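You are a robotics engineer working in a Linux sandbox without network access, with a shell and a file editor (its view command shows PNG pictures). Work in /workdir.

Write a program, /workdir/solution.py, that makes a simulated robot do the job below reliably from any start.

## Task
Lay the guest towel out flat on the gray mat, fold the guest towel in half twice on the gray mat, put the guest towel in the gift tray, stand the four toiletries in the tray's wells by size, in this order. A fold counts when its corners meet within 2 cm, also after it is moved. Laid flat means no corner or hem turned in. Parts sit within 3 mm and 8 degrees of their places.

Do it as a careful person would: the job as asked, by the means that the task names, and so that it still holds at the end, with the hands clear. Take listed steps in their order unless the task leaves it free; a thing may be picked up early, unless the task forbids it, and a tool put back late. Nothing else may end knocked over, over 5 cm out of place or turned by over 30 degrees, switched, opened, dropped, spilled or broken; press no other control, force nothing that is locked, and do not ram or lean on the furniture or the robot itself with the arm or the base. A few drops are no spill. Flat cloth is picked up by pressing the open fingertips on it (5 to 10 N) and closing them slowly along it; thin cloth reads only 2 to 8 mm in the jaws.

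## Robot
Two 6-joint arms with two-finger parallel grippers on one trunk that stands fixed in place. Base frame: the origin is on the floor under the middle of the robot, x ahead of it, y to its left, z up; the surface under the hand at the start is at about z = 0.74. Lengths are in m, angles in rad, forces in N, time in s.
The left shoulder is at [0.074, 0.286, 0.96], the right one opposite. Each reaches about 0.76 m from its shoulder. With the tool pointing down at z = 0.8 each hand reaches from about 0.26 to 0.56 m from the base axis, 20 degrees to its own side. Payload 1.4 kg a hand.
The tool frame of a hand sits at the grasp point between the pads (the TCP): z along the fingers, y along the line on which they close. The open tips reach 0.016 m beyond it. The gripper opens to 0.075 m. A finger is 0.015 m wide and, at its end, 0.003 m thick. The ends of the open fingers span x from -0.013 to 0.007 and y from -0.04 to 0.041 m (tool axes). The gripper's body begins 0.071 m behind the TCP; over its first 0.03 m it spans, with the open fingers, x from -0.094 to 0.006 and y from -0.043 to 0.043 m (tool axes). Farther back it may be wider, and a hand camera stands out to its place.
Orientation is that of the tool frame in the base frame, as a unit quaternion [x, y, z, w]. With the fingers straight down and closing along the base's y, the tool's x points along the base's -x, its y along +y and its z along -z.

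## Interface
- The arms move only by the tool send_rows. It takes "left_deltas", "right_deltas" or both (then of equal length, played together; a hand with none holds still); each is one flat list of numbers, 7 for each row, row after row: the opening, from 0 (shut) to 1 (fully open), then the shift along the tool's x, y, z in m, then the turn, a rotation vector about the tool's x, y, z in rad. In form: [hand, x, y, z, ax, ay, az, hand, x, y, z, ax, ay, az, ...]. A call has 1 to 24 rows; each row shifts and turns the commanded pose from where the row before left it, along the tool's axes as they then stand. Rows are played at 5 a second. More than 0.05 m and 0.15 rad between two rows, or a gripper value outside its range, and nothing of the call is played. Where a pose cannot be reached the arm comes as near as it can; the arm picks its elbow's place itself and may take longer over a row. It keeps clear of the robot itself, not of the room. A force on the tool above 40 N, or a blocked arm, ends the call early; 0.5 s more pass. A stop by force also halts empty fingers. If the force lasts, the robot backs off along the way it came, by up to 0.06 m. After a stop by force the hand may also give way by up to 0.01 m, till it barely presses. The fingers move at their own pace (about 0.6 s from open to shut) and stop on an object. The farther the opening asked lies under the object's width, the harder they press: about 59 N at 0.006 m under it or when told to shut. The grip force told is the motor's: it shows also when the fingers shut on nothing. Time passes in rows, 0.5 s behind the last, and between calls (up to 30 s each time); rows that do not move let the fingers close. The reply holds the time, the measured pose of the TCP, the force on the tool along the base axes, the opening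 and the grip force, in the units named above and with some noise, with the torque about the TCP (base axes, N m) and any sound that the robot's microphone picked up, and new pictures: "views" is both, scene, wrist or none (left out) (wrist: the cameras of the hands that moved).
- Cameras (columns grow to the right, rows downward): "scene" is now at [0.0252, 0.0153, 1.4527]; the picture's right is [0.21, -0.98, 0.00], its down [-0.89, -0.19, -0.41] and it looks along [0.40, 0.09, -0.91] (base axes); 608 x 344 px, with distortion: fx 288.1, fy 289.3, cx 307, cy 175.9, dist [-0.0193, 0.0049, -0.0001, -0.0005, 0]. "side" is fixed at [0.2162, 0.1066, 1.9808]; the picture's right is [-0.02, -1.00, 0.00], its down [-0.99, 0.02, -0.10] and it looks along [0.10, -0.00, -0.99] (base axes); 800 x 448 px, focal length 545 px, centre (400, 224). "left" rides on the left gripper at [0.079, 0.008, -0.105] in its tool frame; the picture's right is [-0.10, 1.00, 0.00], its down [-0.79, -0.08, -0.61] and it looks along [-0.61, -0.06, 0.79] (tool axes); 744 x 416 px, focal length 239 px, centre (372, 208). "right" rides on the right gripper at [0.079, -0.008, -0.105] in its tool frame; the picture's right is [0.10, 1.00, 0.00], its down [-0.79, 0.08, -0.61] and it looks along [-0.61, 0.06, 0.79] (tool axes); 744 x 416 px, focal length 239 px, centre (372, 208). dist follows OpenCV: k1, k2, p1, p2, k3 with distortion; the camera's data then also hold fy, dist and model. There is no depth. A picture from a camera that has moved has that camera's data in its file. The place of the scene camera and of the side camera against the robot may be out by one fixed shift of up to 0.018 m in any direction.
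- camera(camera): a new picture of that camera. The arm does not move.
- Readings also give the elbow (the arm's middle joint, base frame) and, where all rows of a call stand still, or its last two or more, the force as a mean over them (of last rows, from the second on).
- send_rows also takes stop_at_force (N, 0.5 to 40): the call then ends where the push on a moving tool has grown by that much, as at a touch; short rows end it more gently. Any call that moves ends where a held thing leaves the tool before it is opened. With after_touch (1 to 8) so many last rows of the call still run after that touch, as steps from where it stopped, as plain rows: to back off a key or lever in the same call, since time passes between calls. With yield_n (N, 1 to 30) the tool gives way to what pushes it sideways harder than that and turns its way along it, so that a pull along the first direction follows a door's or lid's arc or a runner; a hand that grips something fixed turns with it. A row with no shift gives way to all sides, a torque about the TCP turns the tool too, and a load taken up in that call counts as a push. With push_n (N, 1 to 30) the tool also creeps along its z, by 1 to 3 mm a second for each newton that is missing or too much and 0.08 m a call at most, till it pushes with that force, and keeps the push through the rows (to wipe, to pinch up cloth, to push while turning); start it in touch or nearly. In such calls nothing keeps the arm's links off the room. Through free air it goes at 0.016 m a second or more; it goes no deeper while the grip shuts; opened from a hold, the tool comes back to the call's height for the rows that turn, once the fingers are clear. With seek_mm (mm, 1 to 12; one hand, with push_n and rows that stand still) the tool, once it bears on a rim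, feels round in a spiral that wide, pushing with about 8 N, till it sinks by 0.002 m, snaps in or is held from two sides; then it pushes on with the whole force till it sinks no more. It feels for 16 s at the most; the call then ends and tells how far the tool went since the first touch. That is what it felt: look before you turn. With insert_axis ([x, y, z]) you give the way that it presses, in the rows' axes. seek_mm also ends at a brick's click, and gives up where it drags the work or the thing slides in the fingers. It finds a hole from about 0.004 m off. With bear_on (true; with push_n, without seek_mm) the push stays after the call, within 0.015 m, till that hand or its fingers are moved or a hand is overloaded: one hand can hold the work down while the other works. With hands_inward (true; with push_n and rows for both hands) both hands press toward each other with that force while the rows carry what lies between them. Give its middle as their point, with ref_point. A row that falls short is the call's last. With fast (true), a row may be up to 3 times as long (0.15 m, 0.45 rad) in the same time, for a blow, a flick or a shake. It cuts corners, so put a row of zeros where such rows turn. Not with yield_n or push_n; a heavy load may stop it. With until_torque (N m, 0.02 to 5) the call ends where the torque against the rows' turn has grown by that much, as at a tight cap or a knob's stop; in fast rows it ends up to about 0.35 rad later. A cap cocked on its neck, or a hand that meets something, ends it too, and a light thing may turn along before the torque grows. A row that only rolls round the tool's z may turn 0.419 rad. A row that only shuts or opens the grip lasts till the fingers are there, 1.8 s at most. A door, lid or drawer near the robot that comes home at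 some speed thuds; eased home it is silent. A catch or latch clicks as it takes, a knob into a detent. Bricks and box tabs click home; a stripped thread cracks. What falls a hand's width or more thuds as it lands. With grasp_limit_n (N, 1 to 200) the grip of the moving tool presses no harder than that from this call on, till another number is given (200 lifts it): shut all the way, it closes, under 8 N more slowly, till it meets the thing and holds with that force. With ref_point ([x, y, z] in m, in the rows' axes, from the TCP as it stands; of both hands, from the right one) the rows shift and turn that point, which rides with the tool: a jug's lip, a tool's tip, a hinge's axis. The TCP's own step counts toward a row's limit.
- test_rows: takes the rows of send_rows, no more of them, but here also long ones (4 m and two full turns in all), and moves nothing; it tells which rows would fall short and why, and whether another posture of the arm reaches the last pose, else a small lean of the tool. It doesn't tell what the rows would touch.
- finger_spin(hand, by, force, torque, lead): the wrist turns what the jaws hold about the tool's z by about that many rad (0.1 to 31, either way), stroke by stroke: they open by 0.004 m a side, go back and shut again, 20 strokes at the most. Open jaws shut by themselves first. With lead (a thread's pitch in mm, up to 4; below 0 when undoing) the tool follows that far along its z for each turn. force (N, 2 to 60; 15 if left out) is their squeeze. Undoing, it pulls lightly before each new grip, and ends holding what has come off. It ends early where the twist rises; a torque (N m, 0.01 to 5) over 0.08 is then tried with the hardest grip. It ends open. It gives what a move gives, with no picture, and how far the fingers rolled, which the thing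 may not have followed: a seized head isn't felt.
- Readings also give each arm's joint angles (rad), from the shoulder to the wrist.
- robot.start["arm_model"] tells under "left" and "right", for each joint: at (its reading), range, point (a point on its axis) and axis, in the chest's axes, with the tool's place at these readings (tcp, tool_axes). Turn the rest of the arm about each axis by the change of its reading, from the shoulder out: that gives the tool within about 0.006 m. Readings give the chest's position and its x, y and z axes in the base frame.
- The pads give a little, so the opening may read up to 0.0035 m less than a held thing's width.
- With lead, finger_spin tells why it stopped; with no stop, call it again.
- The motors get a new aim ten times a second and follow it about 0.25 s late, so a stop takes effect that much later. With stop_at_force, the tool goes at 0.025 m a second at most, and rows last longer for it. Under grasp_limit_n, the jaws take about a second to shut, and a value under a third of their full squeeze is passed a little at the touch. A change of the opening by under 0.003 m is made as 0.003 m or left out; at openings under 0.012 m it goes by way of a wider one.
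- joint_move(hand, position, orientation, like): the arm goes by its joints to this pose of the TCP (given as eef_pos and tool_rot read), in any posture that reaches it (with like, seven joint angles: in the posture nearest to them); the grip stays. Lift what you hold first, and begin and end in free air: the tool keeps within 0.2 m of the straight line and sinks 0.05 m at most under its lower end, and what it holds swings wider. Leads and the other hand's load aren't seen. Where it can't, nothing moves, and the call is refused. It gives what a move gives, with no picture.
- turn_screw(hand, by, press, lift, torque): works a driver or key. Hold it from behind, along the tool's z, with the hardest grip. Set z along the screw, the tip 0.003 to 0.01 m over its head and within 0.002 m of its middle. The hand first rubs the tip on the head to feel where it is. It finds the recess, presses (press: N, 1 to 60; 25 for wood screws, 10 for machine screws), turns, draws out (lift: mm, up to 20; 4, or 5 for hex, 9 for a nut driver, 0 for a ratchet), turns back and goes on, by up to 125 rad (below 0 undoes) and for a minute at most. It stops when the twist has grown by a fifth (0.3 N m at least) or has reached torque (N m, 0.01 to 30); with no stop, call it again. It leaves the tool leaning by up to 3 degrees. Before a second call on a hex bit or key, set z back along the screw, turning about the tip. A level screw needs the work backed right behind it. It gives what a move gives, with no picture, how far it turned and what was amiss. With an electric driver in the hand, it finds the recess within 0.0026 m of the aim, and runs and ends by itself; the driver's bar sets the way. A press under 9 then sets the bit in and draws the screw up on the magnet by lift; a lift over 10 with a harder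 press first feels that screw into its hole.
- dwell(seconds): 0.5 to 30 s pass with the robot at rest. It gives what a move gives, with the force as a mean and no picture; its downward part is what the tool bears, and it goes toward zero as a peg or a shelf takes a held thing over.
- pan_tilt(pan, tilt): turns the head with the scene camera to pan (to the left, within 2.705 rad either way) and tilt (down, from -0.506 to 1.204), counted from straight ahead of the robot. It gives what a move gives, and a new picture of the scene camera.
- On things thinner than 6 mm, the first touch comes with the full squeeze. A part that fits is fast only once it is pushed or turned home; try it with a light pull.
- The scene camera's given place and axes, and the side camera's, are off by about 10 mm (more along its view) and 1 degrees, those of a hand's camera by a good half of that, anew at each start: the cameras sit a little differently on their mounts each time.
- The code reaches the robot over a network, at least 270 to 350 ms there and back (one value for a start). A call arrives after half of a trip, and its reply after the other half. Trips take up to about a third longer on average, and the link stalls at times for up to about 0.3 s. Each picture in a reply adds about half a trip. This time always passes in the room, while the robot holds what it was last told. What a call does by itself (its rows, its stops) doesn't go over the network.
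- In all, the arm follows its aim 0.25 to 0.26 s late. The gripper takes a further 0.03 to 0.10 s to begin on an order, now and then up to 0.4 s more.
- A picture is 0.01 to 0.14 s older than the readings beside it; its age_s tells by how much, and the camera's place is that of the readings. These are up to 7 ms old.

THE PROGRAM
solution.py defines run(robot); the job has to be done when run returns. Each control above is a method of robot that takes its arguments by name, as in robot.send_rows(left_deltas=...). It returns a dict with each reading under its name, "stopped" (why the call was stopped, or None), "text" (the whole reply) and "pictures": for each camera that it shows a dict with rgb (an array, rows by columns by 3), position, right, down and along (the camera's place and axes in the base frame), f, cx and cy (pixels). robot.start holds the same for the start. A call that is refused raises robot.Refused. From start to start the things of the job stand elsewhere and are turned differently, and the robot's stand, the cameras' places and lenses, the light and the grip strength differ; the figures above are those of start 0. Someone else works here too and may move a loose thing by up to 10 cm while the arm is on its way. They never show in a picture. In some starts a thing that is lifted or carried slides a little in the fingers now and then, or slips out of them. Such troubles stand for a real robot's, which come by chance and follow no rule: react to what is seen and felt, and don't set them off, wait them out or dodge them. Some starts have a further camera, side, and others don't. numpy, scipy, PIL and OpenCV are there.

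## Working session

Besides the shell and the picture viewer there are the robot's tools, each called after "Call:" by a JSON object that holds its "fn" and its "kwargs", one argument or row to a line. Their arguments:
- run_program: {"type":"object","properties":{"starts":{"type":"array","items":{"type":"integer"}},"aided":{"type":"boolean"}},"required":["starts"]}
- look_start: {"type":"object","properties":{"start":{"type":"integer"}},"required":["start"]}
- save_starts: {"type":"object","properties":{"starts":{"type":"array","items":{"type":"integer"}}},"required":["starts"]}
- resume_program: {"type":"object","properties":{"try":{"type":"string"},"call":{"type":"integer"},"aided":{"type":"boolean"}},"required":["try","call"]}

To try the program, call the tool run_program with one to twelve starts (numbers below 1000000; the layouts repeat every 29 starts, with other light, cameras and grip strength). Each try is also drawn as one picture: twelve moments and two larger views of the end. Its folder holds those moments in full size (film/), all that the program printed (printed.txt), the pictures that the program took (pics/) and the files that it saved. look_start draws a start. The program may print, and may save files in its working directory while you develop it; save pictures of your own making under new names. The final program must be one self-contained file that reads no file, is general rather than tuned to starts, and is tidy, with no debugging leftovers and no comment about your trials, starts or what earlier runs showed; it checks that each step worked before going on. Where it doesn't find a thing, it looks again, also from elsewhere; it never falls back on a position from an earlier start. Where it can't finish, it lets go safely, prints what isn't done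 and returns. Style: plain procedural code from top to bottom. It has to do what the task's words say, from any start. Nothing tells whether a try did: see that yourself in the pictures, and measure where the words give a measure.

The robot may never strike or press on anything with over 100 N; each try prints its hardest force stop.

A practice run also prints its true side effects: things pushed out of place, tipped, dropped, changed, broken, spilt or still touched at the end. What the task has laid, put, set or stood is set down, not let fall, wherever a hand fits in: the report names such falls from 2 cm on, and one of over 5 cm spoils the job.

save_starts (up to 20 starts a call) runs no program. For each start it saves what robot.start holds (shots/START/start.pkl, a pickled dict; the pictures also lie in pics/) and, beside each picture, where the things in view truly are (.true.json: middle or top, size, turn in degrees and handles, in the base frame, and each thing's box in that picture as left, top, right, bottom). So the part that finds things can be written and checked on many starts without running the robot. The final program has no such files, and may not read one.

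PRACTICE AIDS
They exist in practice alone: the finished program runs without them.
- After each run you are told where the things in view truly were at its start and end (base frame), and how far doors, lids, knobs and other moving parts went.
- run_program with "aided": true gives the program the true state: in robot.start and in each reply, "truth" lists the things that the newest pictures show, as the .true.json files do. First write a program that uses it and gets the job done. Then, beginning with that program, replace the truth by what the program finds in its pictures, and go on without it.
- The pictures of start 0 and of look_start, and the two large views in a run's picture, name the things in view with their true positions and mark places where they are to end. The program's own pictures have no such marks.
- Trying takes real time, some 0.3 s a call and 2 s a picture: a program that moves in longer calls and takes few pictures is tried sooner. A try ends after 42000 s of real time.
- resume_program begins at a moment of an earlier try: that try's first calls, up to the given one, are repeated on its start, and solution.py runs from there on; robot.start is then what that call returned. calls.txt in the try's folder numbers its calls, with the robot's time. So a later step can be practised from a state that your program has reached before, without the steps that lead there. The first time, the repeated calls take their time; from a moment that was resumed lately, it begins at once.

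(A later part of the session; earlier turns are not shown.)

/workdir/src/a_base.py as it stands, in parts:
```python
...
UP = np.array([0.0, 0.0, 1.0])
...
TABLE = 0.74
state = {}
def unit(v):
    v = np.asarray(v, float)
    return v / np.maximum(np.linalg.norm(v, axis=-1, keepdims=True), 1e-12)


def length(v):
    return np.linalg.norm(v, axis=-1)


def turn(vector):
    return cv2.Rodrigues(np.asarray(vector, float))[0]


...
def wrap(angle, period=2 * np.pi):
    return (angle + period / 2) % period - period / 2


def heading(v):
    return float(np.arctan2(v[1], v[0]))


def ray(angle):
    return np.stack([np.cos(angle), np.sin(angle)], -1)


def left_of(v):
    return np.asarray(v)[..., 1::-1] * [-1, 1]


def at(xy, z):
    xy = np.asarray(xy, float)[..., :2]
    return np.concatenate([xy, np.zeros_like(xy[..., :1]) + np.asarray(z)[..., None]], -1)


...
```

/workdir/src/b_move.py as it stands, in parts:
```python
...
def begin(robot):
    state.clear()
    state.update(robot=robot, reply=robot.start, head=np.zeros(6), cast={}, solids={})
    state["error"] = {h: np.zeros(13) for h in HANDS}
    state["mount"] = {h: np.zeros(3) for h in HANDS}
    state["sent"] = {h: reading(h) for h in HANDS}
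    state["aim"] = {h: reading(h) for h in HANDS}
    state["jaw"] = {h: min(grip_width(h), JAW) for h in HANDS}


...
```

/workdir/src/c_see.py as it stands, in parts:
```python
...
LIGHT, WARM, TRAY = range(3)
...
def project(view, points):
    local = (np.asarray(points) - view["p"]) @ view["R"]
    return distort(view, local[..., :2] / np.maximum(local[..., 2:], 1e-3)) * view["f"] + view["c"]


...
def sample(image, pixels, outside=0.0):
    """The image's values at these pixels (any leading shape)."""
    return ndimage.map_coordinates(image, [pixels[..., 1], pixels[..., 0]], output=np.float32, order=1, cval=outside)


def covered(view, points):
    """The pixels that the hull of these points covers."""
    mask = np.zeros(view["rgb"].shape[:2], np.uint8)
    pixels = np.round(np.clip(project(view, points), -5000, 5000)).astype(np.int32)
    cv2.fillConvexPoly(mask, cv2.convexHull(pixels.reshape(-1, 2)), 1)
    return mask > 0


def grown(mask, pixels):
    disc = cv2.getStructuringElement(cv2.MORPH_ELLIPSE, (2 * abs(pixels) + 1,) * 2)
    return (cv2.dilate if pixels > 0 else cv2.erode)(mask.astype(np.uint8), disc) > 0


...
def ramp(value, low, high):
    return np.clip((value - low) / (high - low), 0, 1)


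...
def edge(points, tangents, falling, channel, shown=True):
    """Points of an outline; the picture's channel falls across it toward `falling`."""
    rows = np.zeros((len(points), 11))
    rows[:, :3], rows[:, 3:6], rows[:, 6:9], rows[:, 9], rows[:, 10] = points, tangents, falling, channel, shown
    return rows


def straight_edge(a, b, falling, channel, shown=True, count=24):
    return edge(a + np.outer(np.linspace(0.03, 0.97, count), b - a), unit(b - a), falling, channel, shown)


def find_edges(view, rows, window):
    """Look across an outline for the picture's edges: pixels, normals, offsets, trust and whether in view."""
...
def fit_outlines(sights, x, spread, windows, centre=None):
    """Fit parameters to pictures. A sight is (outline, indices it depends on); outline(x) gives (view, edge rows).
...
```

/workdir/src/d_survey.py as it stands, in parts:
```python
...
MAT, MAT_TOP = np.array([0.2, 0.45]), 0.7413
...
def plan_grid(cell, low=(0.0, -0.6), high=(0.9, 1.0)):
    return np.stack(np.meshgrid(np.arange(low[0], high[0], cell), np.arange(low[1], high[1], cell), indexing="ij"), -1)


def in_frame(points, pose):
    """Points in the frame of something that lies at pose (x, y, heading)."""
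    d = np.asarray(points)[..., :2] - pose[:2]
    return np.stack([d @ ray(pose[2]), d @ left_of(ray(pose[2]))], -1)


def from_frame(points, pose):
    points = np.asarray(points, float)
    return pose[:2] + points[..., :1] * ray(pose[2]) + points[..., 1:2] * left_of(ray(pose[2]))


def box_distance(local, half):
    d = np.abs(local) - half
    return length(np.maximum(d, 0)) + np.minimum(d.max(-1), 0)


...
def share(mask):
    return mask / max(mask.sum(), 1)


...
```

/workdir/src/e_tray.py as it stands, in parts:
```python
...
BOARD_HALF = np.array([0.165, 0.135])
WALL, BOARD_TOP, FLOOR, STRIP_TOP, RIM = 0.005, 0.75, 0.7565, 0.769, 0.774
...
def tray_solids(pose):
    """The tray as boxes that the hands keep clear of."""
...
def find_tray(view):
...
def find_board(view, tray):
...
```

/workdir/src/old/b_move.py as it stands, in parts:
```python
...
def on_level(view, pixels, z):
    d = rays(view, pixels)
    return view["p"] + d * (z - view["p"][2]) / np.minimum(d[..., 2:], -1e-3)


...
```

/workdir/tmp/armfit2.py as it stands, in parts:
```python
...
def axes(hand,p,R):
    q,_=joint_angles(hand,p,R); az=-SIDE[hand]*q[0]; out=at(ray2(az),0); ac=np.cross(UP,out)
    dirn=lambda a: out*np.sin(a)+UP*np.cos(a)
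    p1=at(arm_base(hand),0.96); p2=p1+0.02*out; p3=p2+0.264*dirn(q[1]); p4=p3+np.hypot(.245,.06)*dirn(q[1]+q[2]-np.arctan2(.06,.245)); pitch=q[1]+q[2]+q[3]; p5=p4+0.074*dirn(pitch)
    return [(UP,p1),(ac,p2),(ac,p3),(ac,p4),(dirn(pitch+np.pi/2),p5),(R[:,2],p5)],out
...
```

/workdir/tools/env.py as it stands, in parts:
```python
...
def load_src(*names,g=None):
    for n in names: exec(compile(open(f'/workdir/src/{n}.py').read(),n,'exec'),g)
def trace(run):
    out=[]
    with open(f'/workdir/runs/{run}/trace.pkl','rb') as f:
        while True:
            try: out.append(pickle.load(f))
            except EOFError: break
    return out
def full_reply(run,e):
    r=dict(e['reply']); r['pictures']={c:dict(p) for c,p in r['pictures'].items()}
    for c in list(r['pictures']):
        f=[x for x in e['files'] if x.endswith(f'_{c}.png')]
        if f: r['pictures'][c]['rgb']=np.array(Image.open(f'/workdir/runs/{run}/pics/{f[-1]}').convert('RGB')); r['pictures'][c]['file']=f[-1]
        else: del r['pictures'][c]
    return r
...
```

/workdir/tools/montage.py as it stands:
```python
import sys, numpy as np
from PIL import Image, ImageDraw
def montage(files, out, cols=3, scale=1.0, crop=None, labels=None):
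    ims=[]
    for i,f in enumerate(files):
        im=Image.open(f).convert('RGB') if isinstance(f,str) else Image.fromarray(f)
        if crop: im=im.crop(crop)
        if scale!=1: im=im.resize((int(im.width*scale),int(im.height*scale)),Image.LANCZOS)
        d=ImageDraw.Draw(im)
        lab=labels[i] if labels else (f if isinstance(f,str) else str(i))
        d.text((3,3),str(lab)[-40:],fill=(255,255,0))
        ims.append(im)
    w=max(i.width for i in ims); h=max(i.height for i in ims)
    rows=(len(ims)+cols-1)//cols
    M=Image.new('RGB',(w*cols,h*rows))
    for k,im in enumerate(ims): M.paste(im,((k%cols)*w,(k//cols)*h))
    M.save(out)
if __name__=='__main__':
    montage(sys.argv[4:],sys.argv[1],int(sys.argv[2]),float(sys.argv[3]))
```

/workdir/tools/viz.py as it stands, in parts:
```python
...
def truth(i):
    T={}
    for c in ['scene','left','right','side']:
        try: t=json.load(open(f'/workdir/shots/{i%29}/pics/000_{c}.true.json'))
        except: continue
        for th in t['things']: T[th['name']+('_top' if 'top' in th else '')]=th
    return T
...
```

View /workdir/tmp/m.png

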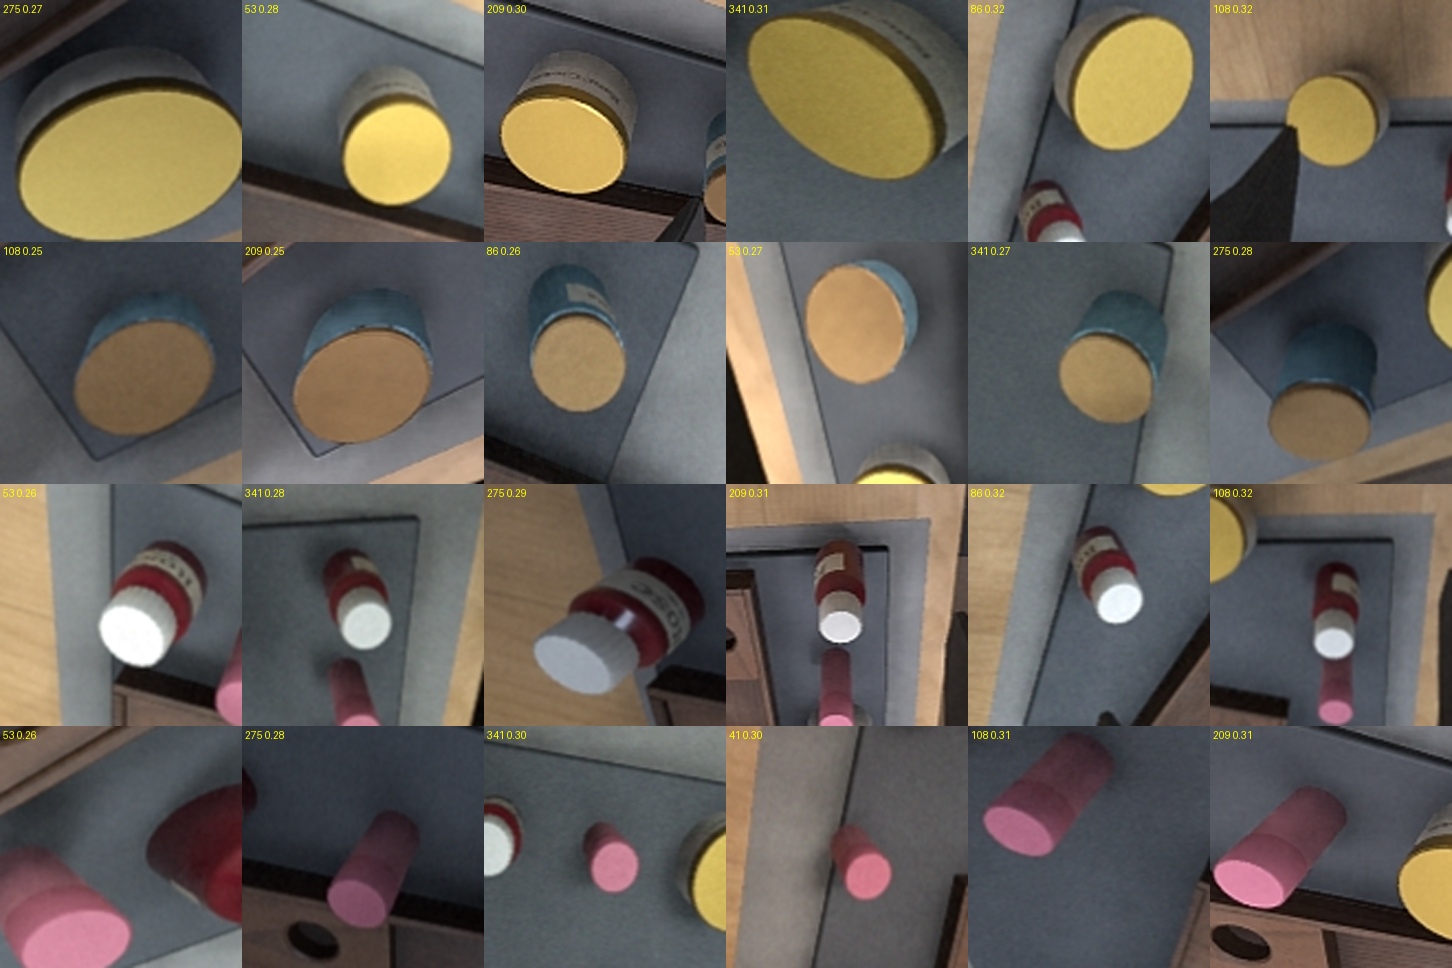

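```bash
cd /workdir; cat > tools/pool.py <<'E'
# calibrated survey views of earlier runs
import sys; sys.path.insert(0,'/workdir/tools')
from env import *
NAMES={'pot':'hand cream pot','tube':'bath salts tube','vial':'rose oil vial','balm':'balm stick'}
def runs_of(*ns): return [os.path.basename(d) for n in ns for d in sorted(glob.glob(f'/workdir/runs/{n}_start*'),key=lambda s:int(s.split('start')[-1]))]
def set_state(g,e,robot=None):
    st=g['state']; st.clear(); st.update({k:v for k,v in e['st'].items() if v is not None}); st.setdefault('solids',{})
def survey_views(g,run):
    tr=trace(run); k=next(i for i,e in enumerate(tr) if e['st'].get('cast'))
    set_state(g,tr[k]); T=viz.truth(int(run.split('start')[-1])); views=[]
    for e in tr[2:k]:
        r=full_reply(run,e)
        for c in r['pictures']: views.append({**g['seen'](c,r),'file':r['pictures'][c]['file']})
    return views,T
E
python3 - <<'E'
import sys; sys.path.insert(0,'/workdir/tools')
from pool import *
g={}; load_src('a_base','b_move','c_see','d_survey','e_tray',g=g); globals().update({k:v for k,v in g.items() if not k.startswith('__')})
out={}; prof={k:[] for k in NAMES}
for run in runs_of('017','018','019'):
    views,T=survey_views(g,run)
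    for v in views:
        on=sample(v['light'],project(v,at(from_frame(plan_grid(0.02,-MAT+0.03,MAT-0.03),state['mat']),TABLE)),np.nan); ref=np.nanpercentile(on,75) if np.isfinite(on).sum()>10 else np.nan
        for k,nm in NAMES.items():
            t=T[nm]
            if t['tilt']: continue
            c=np.array(t['centre']); r=t['size'][0]/2; f,top=t['foot_top_z']; d=at(unit(v['p'][:2]-c[:2]),0.0)
            for part,P in (('top',at(c,top)),('low',at(c,f+0.012)+d*r),('mid',at(c,f+0.035)+d*r)):
                px=project(v,P[None])
                if sample(v['hidden'],px,1.0)[0]>0 or (P-v['p'])@v['R'][:,2]<0.05 or (part!='top' and length(c[:2]-v['p'][:2])<0.35*(v['p'][2]-top)): continue
                out.setdefault((k,part,v['name']=='scene'),[]).append([sample(v[m],px)[0] for m in('red','yellow')]+[sample(v['light'],px)[0]-ref])
for k in sorted(out):
    a=np.array(out[k]); q=np.nanpercentile(a,[5,25,50,75,95],axis=0); print(k,len(a),'red',q[:,0].round(2),'yel',q[:,1].round(2),'light',q[[0,2,4],2].round(2))
E
```

```text
('balm', 'low', False) 136 red [0.06 0.21 0.38 0.41 0.45] yel [-0.14 -0.11 -0.1   0.02  0.64] light [-1.2  -0.67  0.34]
('balm', 'low', True) 35 red [0.21 0.24 0.29 0.32 0.36] yel [-0.12 -0.1  -0.09 -0.09 -0.08] light [-0.94 -0.86 -0.74]
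('balm', 'mid', False) 135 red [0.27 0.41 0.43 0.44 0.47] yel [-0.12 -0.11 -0.1  -0.08  0.21] light [-0.99 -0.58  0.01]
('balm', 'mid', True) 35 red [0.38 0.4  0.41 0.43 0.45] yel [-0.14 -0.12 -0.11 -0.1  -0.09] light [-0.87 -0.78 -0.65]
('balm', 'top', False) 131 red [0.29 0.42 0.46 0.48 0.5 ] yel [-0.18 -0.16 -0.15 -0.13  0.04] light [-0.26  0.03  0.99]
('balm', 'top', True) 36 red [0.38 0.42 0.44 0.46 0.48] yel [-0.17 -0.16 -0.15 -0.14 -0.14] light [-0.03 -0.01  0.04]
('pot', 'low', False) 126 red [-0.16 -0.01  0.01  0.07  0.58] yel [-0.15 -0.03  0.02  0.03  0.11] light [-1.11 -0.59  0.2 ]
('pot', 'low', True) 26 red [-0.    0.    0.01  0.02  0.04] yel [0.   0.02 0.03 0.05 0.07] light [-0.61 -0.54 -0.44]
('pot', 'mid', False) 130 red [0.01 0.03 0.11 0.22 0.42] yel [-0.12  0.04  0.11  0.34  0.72] light [-1.21 -0.5   0.63]
('pot', 'mid', True) 26 red [0.07 0.08 0.1  0.12 0.14] yel [0.16 0.21 0.28 0.35 0.44] light [-0.72 -0.63 -0.54]
('pot', 'top', False) 132 red [0.14 0.17 0.17 0.19 0.21] yel [0.56 0.61 0.63 0.64 0.66] light [-0.56 -0.09  0.6 ]
('pot', 'top', True) 33 red [0.1  0.14 0.17 0.17 0.17] yel [0.58 0.61 0.62 0.63 0.65] light [-0.17 -0.04  0.03]
('tube', 'low', False) 136 red [-0.29 -0.28 -0.25 -0.21  0.17] yel [-0.13 -0.11 -0.1  -0.08  0.61] light [-1.28 -0.81 -0.06]
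('tube', 'low', True) 26 red [-0.25 -0.19 -0.17 -0.15 -0.14] yel [-0.1  -0.09 -0.07 -0.07 -0.04] light [-0.86 -0.76 -0.69]
('tube', 'mid', False) 129 red [-0.29 -0.27 -0.24 -0.02  0.06] yel [-0.11 -0.1  -0.08  0.03  0.1 ] light [-0.96 -0.54  0.04]
('tube', 'mid', True) 26 red [-0.22 -0.08 -0.04 -0.02  0.  ] yel [-0.07 -0.    0.01  0.03  0.05] light [-0.67 -0.48 -0.35]
('tube', 'top', False) 128 red [0.2  0.2  0.21 0.23 0.24] yel [0.32 0.34 0.35 0.35 0.37] light [-0.53 -0.12  0.39]
('tube', 'top', True) 36 red [0.2  0.2  0.2  0.21 0.21] yel [0.31 0.33 0.34 0.34 0.35] light [-0.14 -0.12 -0.06]
('vial', 'low', False) 128 red [0.14 0.4  0.54 0.84 0.98] yel [-0.22 -0.16 -0.1   0.01  0.37] light [-1.85 -1.    0.19]
('vial', 'low', True) 34 red [0.11 0.15 0.2  0.31 0.65] yel [-0.15 -0.08 -0.03  0.01  0.03] light [-1.57 -1.21 -0.9 ]
('vial', 'mid', False) 129 red [0.04 0.42 0.55 0.76 0.99] yel [-0.19 -0.14 -0.01  0.06  0.17] light [-1.58 -0.72  0.22]
('vial', 'mid', True) 34 red [0.14 0.2  0.33 0.49 0.8 ] yel [-0.15 -0.04  0.01  0.03  0.05] light [-1.4  -0.96 -0.62]
('vial', 'top', False) 116 red [-0.01 -0.   -0.    0.01  0.04] yel [-0.01  0.    0.01  0.02  0.04] light [-0.2   0.38  1.32]
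('vial', 'top', True) 34 red [-0.02 -0.   -0.    0.01  0.04] yel [-0.01 -0.    0.01  0.02  0.03] light [0.25 0.33 0.38]
```

```bash
cd /workdir; cat > src/j_things.py <<'E'


# ---------------------------------------------------------------- seeing the toiletries

# radius and height; radius of the top; height of the coloured part's two ends; how deep the fingertips reach down
TOILETRIES = {"pot": (0.0255, 0.047, 0.0228, 0.04, 0.047, 0.022), "tube": (0.0185, 0.058, 0.0165, 0.0, 0.05, 0.028),
              "vial": (0.0145, 0.07, 0.0105, 0.0, 0.052, 0.036), "balm": (0.011, 0.066, 0.011, 0.0, 0.066, 0.03)}
OWN = 3


def own_colour(view, name):
    """How much each pixel looks like this toiletry's telling colour: gold, teal, dark red or pink."""
    red, yellow = view["red"], view["yellow"]
    if name == "pot":
        return ramp(yellow - red, 0.2, 0.42)
    if name == "tube":
        return ramp(-red, 0.04, 0.18)
    reddish = ramp(red - yellow, 0.2, 0.5) * ramp(red + 0.5 * yellow, 0.1, 0.3)
    return reddish * ramp(red, 0.75, 0.55) if name == "balm" else reddish


def upright(axis):
    """Axes whose z is this axis."""
    return Rotation.align_vectors([axis], [UP])[0].as_matrix()


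def thing_edges(name, foot, axes, seen_from):
    """The outline of a toiletry's top, and of its coloured side and foot."""
    radius, height, top_radius, low, high, _ = TOILETRIES[name]
    eye = (seen_from - foot) @ axes
    n = at(ray(heading(eye) + np.arange(28) * np.pi / 14), 0.0)
    t = at(left_of(n), 0.0)
    rows = [edge(at(n * top_radius, height), t, n, LIGHT, eye[2] > height + 0.02)]
    if name in ("pot", "balm"):
        rows.append(edge(at(n * top_radius, height), t, n, OWN, (n @ eye > top_radius) != (eye[2] > height)))
    if name != "pot":
        rows.append(edge(n * radius, t, n, OWN, (n @ eye > radius) != (eye[2] < 0)))
        for sign in (1, -1):
            side = at(ray(heading(eye) + sign * np.arccos(min(radius / length(eye[:2]), 1))), 0.0)
            rows.append(straight_edge(side * radius + UP * low, side * radius + UP * (high - 0.005), side, OWN, length(eye[:2]) > 2 * radius, 12))
    rows = np.vstack(rows)
    rows[:, :9] = (rows[:, :9].reshape(-1, 3) @ axes.T).reshape(-1, 9)
    rows[:, :3] += foot
    return rows


def fit_thing(view, name, foot, axes, spread, windows):
    """A toiletry's foot and axes as its edges in a picture tell, and the share of its outline that lies on edges."""
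    view = {**view, "maps": view["maps"] + [0.7 * own_colour(view, name)]}
    half = TOILETRIES[name][1] / 2

    def pose(x):
        turned = axes @ turn([x[3], x[4], 0.0])
        return foot + x[:3] + (axes[:, 2] - turned[:, 2]) * half, turned
    x, counts = fit_outlines([(lambda x: (view, thing_edges(name, *pose(x), view["p"])), range(5))], np.zeros(5), spread, windows)
    return *pose(x), counts[0, 1] / max(counts[0, 0], 20)
E
cat > tmp/t1.py <<'E'
import sys; sys.path.insert(0,'/workdir/tools')
from pool import *
g={}; load_src('a_base','b_move','c_see','d_survey','e_tray','j_things',g=g); globals().update({k:v for k,v in g.items() if not k.startswith('__')})
res={k:[] for k in NAMES}; shots={k:[] for k in NAMES}
for run in runs_of('018','019'):
    views,T=survey_views(g,run)
    for v in views:
        if v['name']=='scene': continue
        for k,nm in NAMES.items():
            t=T[nm]
            if t['tilt']: continue
            foot=at(np.array(t['centre']),t['foot_top_z'][0]); px=project(v,foot[None]+[0,0,0.03])
            d=length(foot-v['p'])
            if d>0.4 or not(90<px[0,0]<650 and 40<px[0,1]<330) or sample(grown(v['hidden'],20),px,1.0)[0]>0: continue
            rr=[]
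            f,A,q=fit_thing(v,k,foot,np.eye(3),[0.01,0.01,0.001,0.01,0.01],(7,5,3,2))
            vv={**v,'maps':v['maps']+[0.7*own_colour(v,k)]}; rows=thing_edges(k,f,A,v['p']); p,n,off,w,inv=find_edges(vv,rows,3)
            sc=length(rows[:,:3]-v['p'])/239*np.abs(unit(rows[:,:3]-v['p'])@v['R'][:,2])*1000
            m=lambda s:np.median((off*sc)[s][w[s]>0.5]) if (w[s]>0.5).sum()>3 else np.nan
            res[k].append([*(f-foot)[:2]*1000,q,m(slice(0,28)),m(slice(28,56)),m(slice(-24,None))])
            if len(shots[k])<40:
                im=cv2.resize(v['rgb'],None,fx=3,fy=3,interpolation=cv2.INTER_CUBIC)
                for pp,i in zip(p,inv):
                    if i: cv2.circle(im,tuple(((pp+.5)*3).astype(int)),1,(0,255,0),-1)
                shots[k].append((d,cv2.getRectSubPix(im,(260,260),tuple(map(float,px[0]*3)))))
for k in res:
    a=np.array(res[k]); print(k,len(a),'med',np.nanmedian(a,0).round(2),'sd',np.nanstd(a,0).round(2))
montage([s[1] for k in shots for s in sorted(shots[k],key=lambda s:s[0])[:12:2]],'tmp/m.png',6)
E
python3 tmp/t1.py 2>&1 | tail
```

```text
pot 41 med [-1.4  -0.84  0.58  0.82  0.2   0.2 ] sd [2.98 3.29 0.11 0.84 0.46 0.46]
tube 56 med [-0.58  0.51  0.58  1.36 -0.26  0.12] sd [1.95 2.5  0.08 0.52 0.57 0.25]
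vial 27 med [-2.5  -1.45  0.73  0.44 -0.65 -0.85] sd [1.7  3.07 0.11 0.29 0.34 0.32]
balm 33 med [-1.55  0.17  0.85 -0.12  0.12 -0.85] sd [1.77 2.7  0.1  0.29 0.45 0.34]
```

View /workdir/tmp/m.png

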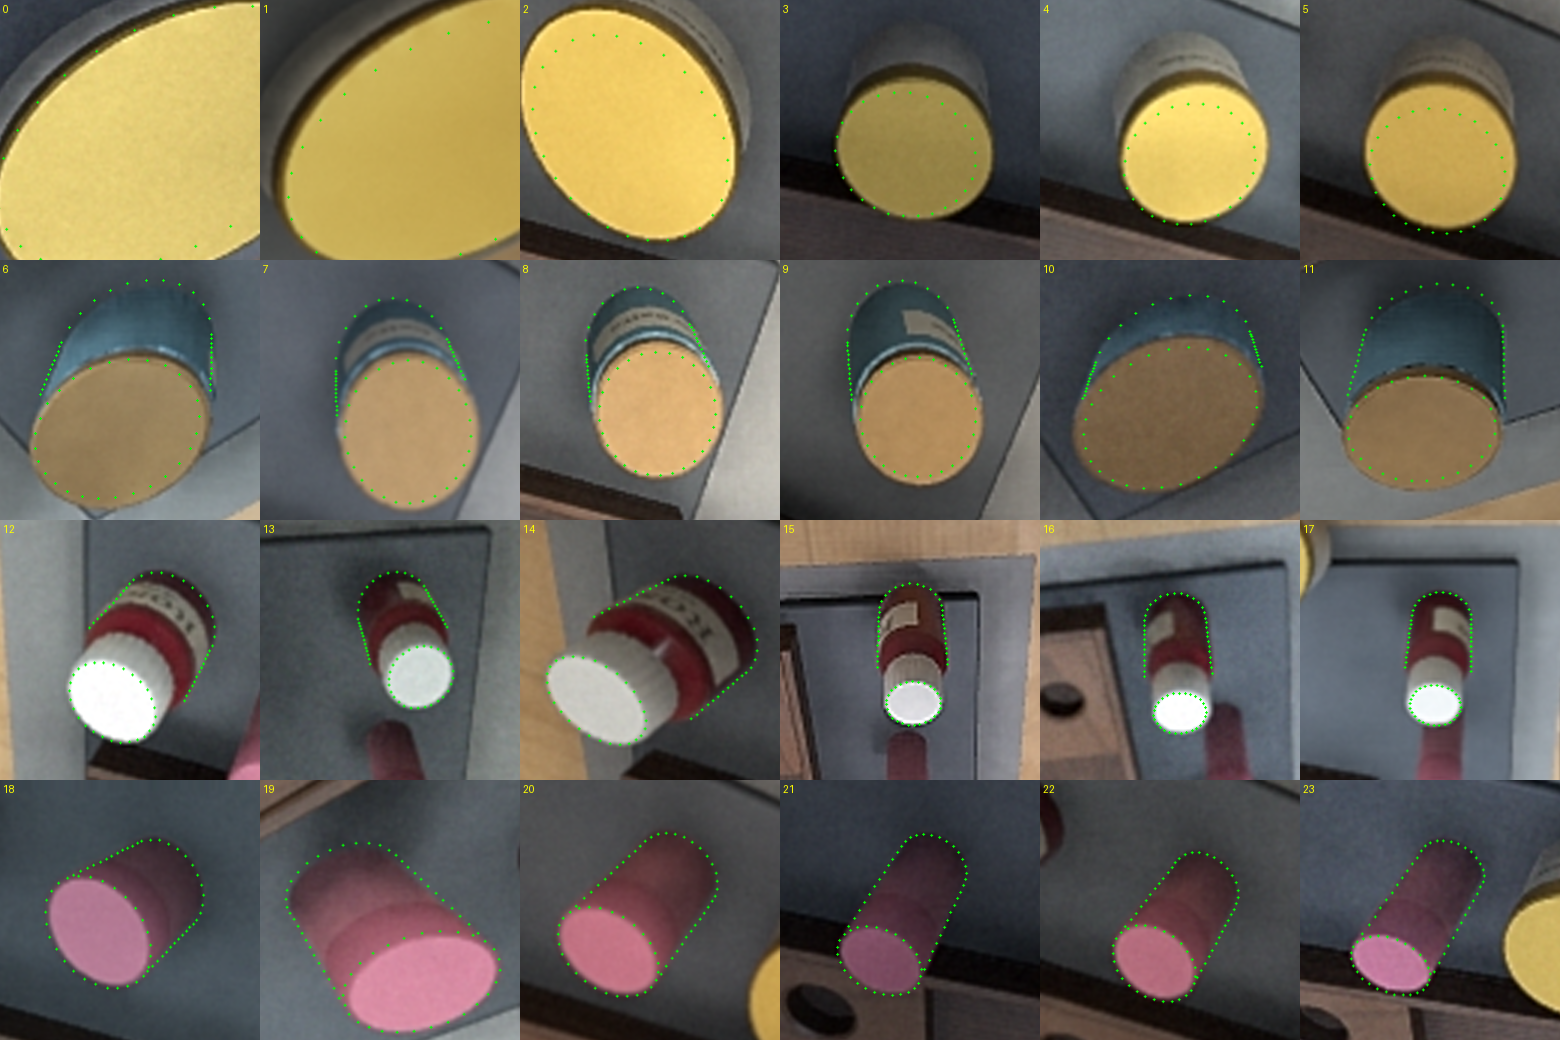

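```bash
cd /workdir; python3 - <<'E'
s=open('src/j_things.py').read()
s=s.replace('''TOILETRIES = {"pot": (0.0255, 0.047, 0.0228, 0.04, 0.047, 0.022), "tube": (0.0185, 0.058, 0.0165, 0.0, 0.05, 0.028),
              "vial": (0.0145, 0.07, 0.0105, 0.0, 0.052, 0.036), "balm": (0.011, 0.066, 0.011, 0.0, 0.066, 0.03)}''',
'''TOILETRIES = {"pot": (0.0255, 0.047, 0.0255, 0.036, 0.047, 0.022), "tube": (0.0185, 0.058, 0.018, 0.0, 0.048, 0.028),
              "vial": (0.0139, 0.07, 0.011, 0.0, 0.05, 0.036), "balm": (0.0103, 0.066, 0.011, 0.0, 0.042, 0.03)}''')
s+='''

def ground(xy):
    """The height of what a toiletry would rest on at this place."""
    return max([MAT_TOP] + [top for name, (pose, half, _, top) in state["solids"].items()
                            if name not in TOILETRIES and box_distance(in_frame(xy, pose), half) < 0])


def thing_pixels(view, name, foot, axes):
    """The pixels that show a toiletry's body, and those that show its cap."""
    radius, height, top_radius, low, high, _ = TOILETRIES[name]
    ring, neck = ray(np.arange(16) * np.pi / 8), low or high
    body, cap = (covered(view, foot + np.vstack([at(ring * r, a), at(ring * r, b)]) @ axes.T)
                 for r, a, b in ((radius, 0.0, neck), (top_radius, neck, height)))
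    return (body & ~cap, cap) if (view["p"] - foot) @ axes[:, 2] > neck else (body, cap & ~body)


def find_thing(view, name, middle, size):
    """The foot and axes of a toiletry that stands or lies around a place, or None."""
    radius, height = TOILETRIES[name][:2]
    own = (own_colour(view, name) * ~view["hidden"]).astype(np.float32)
    grid = plan_grid(0.004, middle - size, middle + size)
    blobs = ndimage.gaussian_filter(sample(own, project(view, at(grid, RIM))), 2)
    peaks = (blobs == ndimage.maximum_filter(blobs, 11)) & (blobs > 0.08)
    best = 0.4, None
    for spot in grid[peaks][np.argsort(-blobs[peaks])[:3]]:
        pixel = project(view, at(spot, RIM))
        reach = int(0.06 * view["f"][0] / max((at(spot, RIM) - view["p"]) @ view["R"][:, 2], 0.08))

        def patch(image, times):
            return cv2.getRectSubPix(image.astype(np.float32), (2 * times * reach + 1,) * 2, tuple(np.round(pixel)))
        layers = patch(own, 2), patch(view["light"], 2)
        for axis in (UP, *at(ray(np.arange(24) * np.pi / 12), 0.0)):
            axes, level = upright(axis), ground(spot) + (height / 2 if axis[2] else radius)
            centre = on_level(view, np.round(pixel), level)
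            body, cap = (patch(part, 1) > 0.5 for part in thing_pixels(view, name, centre - axis * height / 2, axes))
            coloured = {"pot": cap, "balm": body | cap}.get(name, body)
            around = grown(body | cap, reach // 12 + 1) & ~coloured
            tint, shade = (cv2.filter2D(layer, -1, weights.astype(np.float32))[reach:-reach, reach:-reach] for layer, weights in
                           zip(layers, (share(coloured) - share(around), (share(cap) - share(body)) * min(cap.sum(), body.sum(), 1))))
            score = tint * (1 + 0.4 * np.clip(shade, -1, 1)) + 0.08 * axis[2]
            if score.max() > best[0]:
                shift = np.array(np.unravel_index(score.argmax(), score.shape))[::-1] - reach
                best = score.max(), (on_level(view, np.round(pixel) + shift, level) - axis * height / 2, axes)
    state['score']=best[0]
    return best[1]


def note_thing(name, foot, axes):
    """Keep a toiletry's pose, and the room that it takes."""
    radius, height = TOILETRIES[name][:2]
    axis = axes[:, 2]
    middle, flat = foot + axis * height / 2, length(axis[:2])
    state["things"][name] = foot, axes
    state["solids"][name] = (np.append(middle[:2], heading(axis)), np.array([height / 2 * flat, 0.0]), radius,
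                             middle[2] + height / 2 * abs(axis[2]) + radius * flat)


def without_things(view, names):
    """The picture with these toiletries blanked out."""
    parts = [part for name in names for part in thing_pixels(view, name, *state["things"][name])]
    return {**view, "hidden": view["hidden"] | grown(np.any(parts, 0), 2)} if parts else view
'''
open('src/j_things.py','w').write(s)
E
sed -i 's/head=np.zeros(6), cast={}, solids={})/head=np.zeros(6), cast={}, solids={}, things={})/' src/a_base.py src/b_move.py
cat > tmp/t2.py <<'E'
import sys,time; sys.path.insert(0,'/workdir/tools')
from pool import *
g={}; load_src('a_base','b_move','c_see','d_survey','e_tray','j_things',g=g); globals().update({k:v for k,v in g.items() if not k.startswith('__')})
done=set()
for run in runs_of('019','018','017','016','008'):
    n=int(run.split('start')[-1])%29
    if n in done: continue
    try: views,T=survey_views(g,run)
    except Exception as e: continue
    done.add(n); v=views[-1]; state['things']={}; state['solids']={}; t0=time.time()
    tray=find_tray(v); s=f'{n:2d} {run[:3]}'; t=T['gift tray']
    if tray is None: s+=' NO TRAY'; tray=np.array([*t['centre'][:2],np.radians(t['yaw'])])
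    else: s+=' tray %4.1f %4.1f'%(1000*length(tray[:2]-t['centre'][:2]),np.degrees(wrap(tray[2]-np.radians(t['yaw']))))
    b=find_board(v,tray); t=T.get('black prep board')
    s+=' board '+('None' if b is None else '%4.1f %4.1f'%(1000*length(b[:2]-t['centre'][:2]),np.degrees(wrap(b[2]-np.radians(t['yaw']+90)))))
    state['solids'].update(tray_solids(tray)); state['solids']['board']=(b,BOARD_HALF,0,BOARD_TOP)
    for k in ('pot','tube','balm','vial'):
        r=find_thing(without_things(v,state['things']),k,state['mat'][:2],0.65); t=T[NAMES[k]]
        if r is None: s+=f' | {k} None'; continue
        note_thing(k,*r); c=r[0]+r[1][:,2]*TOILETRIES[k][1]/2
        s+=' | %s %.2f %4.1f'%(k,state['score'],1000*length(c[:2]-t['centre'][:2]))+(' LY%d'%np.degrees(heading(r[1][:,2])) if r[1][2,2]<.5 else '')+(' true%d'%t['tilt'] if t['tilt'] else '')
    print(s,'%.1fs'%(time.time()-t0))
print(sorted(set(range(29))-done))
E
python3 tmp/t2.py 2>&1 | tail -40
```

```text
12 019 tray  3.5 -0.2 board 74.1 -0.6 | pot 1.11  7.6 | tube 0.48  6.5 | balm 0.94  5.2 | vial 0.60  2.9 0.6s
28 019 tray  4.1  0.2 board  4.5  1.8 | pot 0.90 29.0 LY165 | tube 0.59  3.4 | balm 0.88  4.7 | vial None 0.7s
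24 019 tray  3.1  0.1 board  7.6 -0.4 | pot 0.96  3.0 | tube 0.57  6.6 | balm 0.86  5.7 | vial None 0.6s
 2 019 tray  0.4  0.1 board 13.2 -0.2 | pot 1.01  2.3 | tube 0.51  3.1 | balm 0.90  4.4 | vial 0.48  3.9 0.6s
 4 019 tray  0.5 -0.1 board 46.0  2.6 | pot 0.86  1.6 | tube 0.57  1.9 | balm 0.86  4.7 | vial 0.45  3.3 0.6s
17 019 tray  3.4  0.3 board  9.2 -0.2 | pot 0.98 32.2 LY119 | tube 0.43 11.7 | balm 0.84  4.8 | vial 0.94  4.6 0.5s
 6 019 tray  0.7 -0.1 board 11.0 -0.2 | pot 1.01 29.7 LY165 | tube 0.53  6.5 | balm 0.95  3.9 | vial 1.00  1.9 0.6s
 9 019 tray  3.0 -0.0 board 46.0 -0.1 | pot 1.02  4.4 | tube 0.52  4.1 | balm 0.97  3.7 | vial 0.63  3.5 0.6s
14 019 tray  1.6 -0.5 board 11.0 -0.7 | pot 0.98  1.8 | tube 0.51  4.8 | balm 0.95  4.9 | vial None 0.7s
19 019 tray  1.6  0.3 board  9.5 -0.9 | pot 0.95 28.2 LY150 | tube 0.49  7.8 | balm 0.81  4.9 | vial 0.43  4.8 0.6s
22 019 tray  4.1  0.0 board  8.1 -0.8 | pot 0.90  2.4 | tube 0.92  4.7 | balm 0.91  4.2 | vial 0.51  5.5 0.6s
21 019 tray  0.4 -0.8 board  6.0 -0.6 | pot 0.69 12.2 true18 | tube 0.49  6.1 | balm 0.80  1.2 | vial 0.43  2.2 0.7s
13 018 tray  3.2  0.4 board 51.2  0.2 | pot 1.04  2.9 | tube 0.48  7.0 | balm 0.82  3.6 | vial 1.00  3.1 LY-90 true91 0.6s
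 5 018 tray  2.7 -0.1 board  7.0 -0.4 | pot 1.00 30.9 LY165 | tube 0.58  4.1 | balm 0.88  4.7 | vial 0.51  3.5 0.7s
 8 018 tray  2.0 -0.1 board 51.0 -0.1 | pot 1.06  2.0 | tube 0.51  3.4 | balm 0.96  1.2 | vial 0.56  2.0 0.6s
20 018 tray  1.9  0.3 board 11.0  0.1 | pot 0.94 30.3 LY135 | tube 0.54  5.4 | balm 0.87  2.4 | vial 0.85 16.5 true90 0.7s
11 017 tray  3.3 -0.1 board 11.0 -0.2 | pot 0.97 27.5 LY150 | tube 0.55  8.0 | balm 0.95  1.6 | vial 0.49  3.5 0.9s
26 017 tray  4.9  0.5 board 16.8  0.4 | pot 0.96 22.9 LY180 | tube 0.87  6.4 | balm 0.85  6.2 | vial 0.43  6.5 0.8s
10 017 tray  6.0 -0.6 board 10.0  1.8 | pot 1.01  5.7 | tube 1.05  4.0 | balm 0.81  3.5 | vial 0.56  6.4 0.8s
23 017 tray  5.3  0.4 board 51.2  0.3 | pot 0.95  6.4 | tube 0.47  9.7 | balm 0.94  5.9 | vial 0.50  5.8 0.8s
 3 016 tray  7.5 -0.0 board 15.2 -0.2 | pot 1.00 25.1 LY180 | tube 0.50 11.2 | balm 0.91  5.4 | vial 0.60  6.9 0.6s
16 016 tray  2.4 -0.3 board  7.6  0.9 | pot 0.89  2.5 | tube 0.45  5.1 | balm 0.82  3.5 | vial 0.51  3.5 0.6s
18 016 tray  1.6 -0.4 board  7.6 -0.0 | pot 1.02 29.2 LY180 | tube 0.47  8.1 | balm 0.73  0.7 | vial 0.52  2.2 0.7s
27 016 tray  4.0  0.5 board 11.0  0.2 | pot 0.95 24.7 LY-165 | tube 0.51  7.8 | balm 0.94  2.7 | vial None 0.5s
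 0 008 tray  2.1 -0.3 board 46.3 -0.4 | pot 1.04  1.8 | tube 1.08  3.1 | balm 0.99  2.0 | vial 0.73  3.8 0.7s
 1 008 tray  3.4  0.1 board 51.0  0.0 | pot 0.60  9.4 LY-75 true23 | tube 0.54  4.8 | balm 0.86  5.8 | vial 0.46  4.9 0.6s
15 008 tray  2.9  0.2 board 12.1  0.1 | pot 0.99 30.7 LY-165 | tube 0.61  6.6 | balm 0.81  5.6 | vial 0.44  6.1 0.6s
25 008 tray  2.8 -0.4 board 46.3 -0.2 | pot 0.94  4.3 | tube 0.50  3.8 | balm 0.68  4.1 LY90 true90 | vial 0.97 17.4 true90 0.8s
[7]
```

```bash
cd /workdir; cat > tmp/t3.py <<'E'
import sys,time; sys.path.insert(0,'/workdir/tools')
from pool import *
g={}; load_src('a_base','b_move','c_see','d_survey','e_tray','j_things',g=g); globals().update({k:v for k,v in g.items() if not k.startswith('__')})
ims=[];labs=[]
for run in ['019_start86','019_start111','018_start339','008_start25','019_start41','018_start108']:
    views,T=survey_views(g,run); v=views[-1]; px=project(v,np.array(T['black prep board']['centre'])+[-0.04,0,0])
    for im in (v['rgb'],(np.dstack([own_colour(v,'vial'),own_colour(v,'tube'),ramp(v['red']-v['yellow'],0.15,0.35)*ramp(v['red']+.5*v['yellow'],0.06,0.2)])*255).astype(np.uint8)):
        ims.append(cv2.resize(cv2.getRectSubPix(im,(190,150),tuple(map(float,px.round()))),None,fx=2,fy=2,interpolation=cv2.INTER_CUBIC)); labs.append(run)
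montage(ims,'tmp/m.png',4,labels=labs)
E
python3 tmp/t3.py
```

```text
Traceback (most recent call last):
  File "/workdir/tmp/t3.py", line 6, in <module>
    views,T=survey_views(g,run); v=views[-1]; px=project(v,np.array(T['black prep board']['centre'])+[-0.04,0,0])
            ~~~~~~~~~~~~^^^^^^^
  File "/workdir/tools/pool.py", line 9, in survey_views
    tr=trace(run); k=next(i for i,e in enumerate(tr) if e['st'].get('cast'))
  File "/workdir/tools/env.py", line 10, in trace
    with open(f'/workdir/runs/{run}/trace.pkl','rb') as f:
         ~~~~^^^^^^^^^^^^^^^^^^^^^^^^^^^^^^^^^^^^^^^
FileNotFoundError: [Errno 2] No such file or directory: '/workdir/runs/008_start25/trace.pkl'
```

```bash
cd /workdir; sed -i "s/'008_start25'/[r for r in runs_of('008') if int(r[9:])%29==25][0]/" tmp/t3.py; python3 tmp/t3.py
```

```text
(no output)
```

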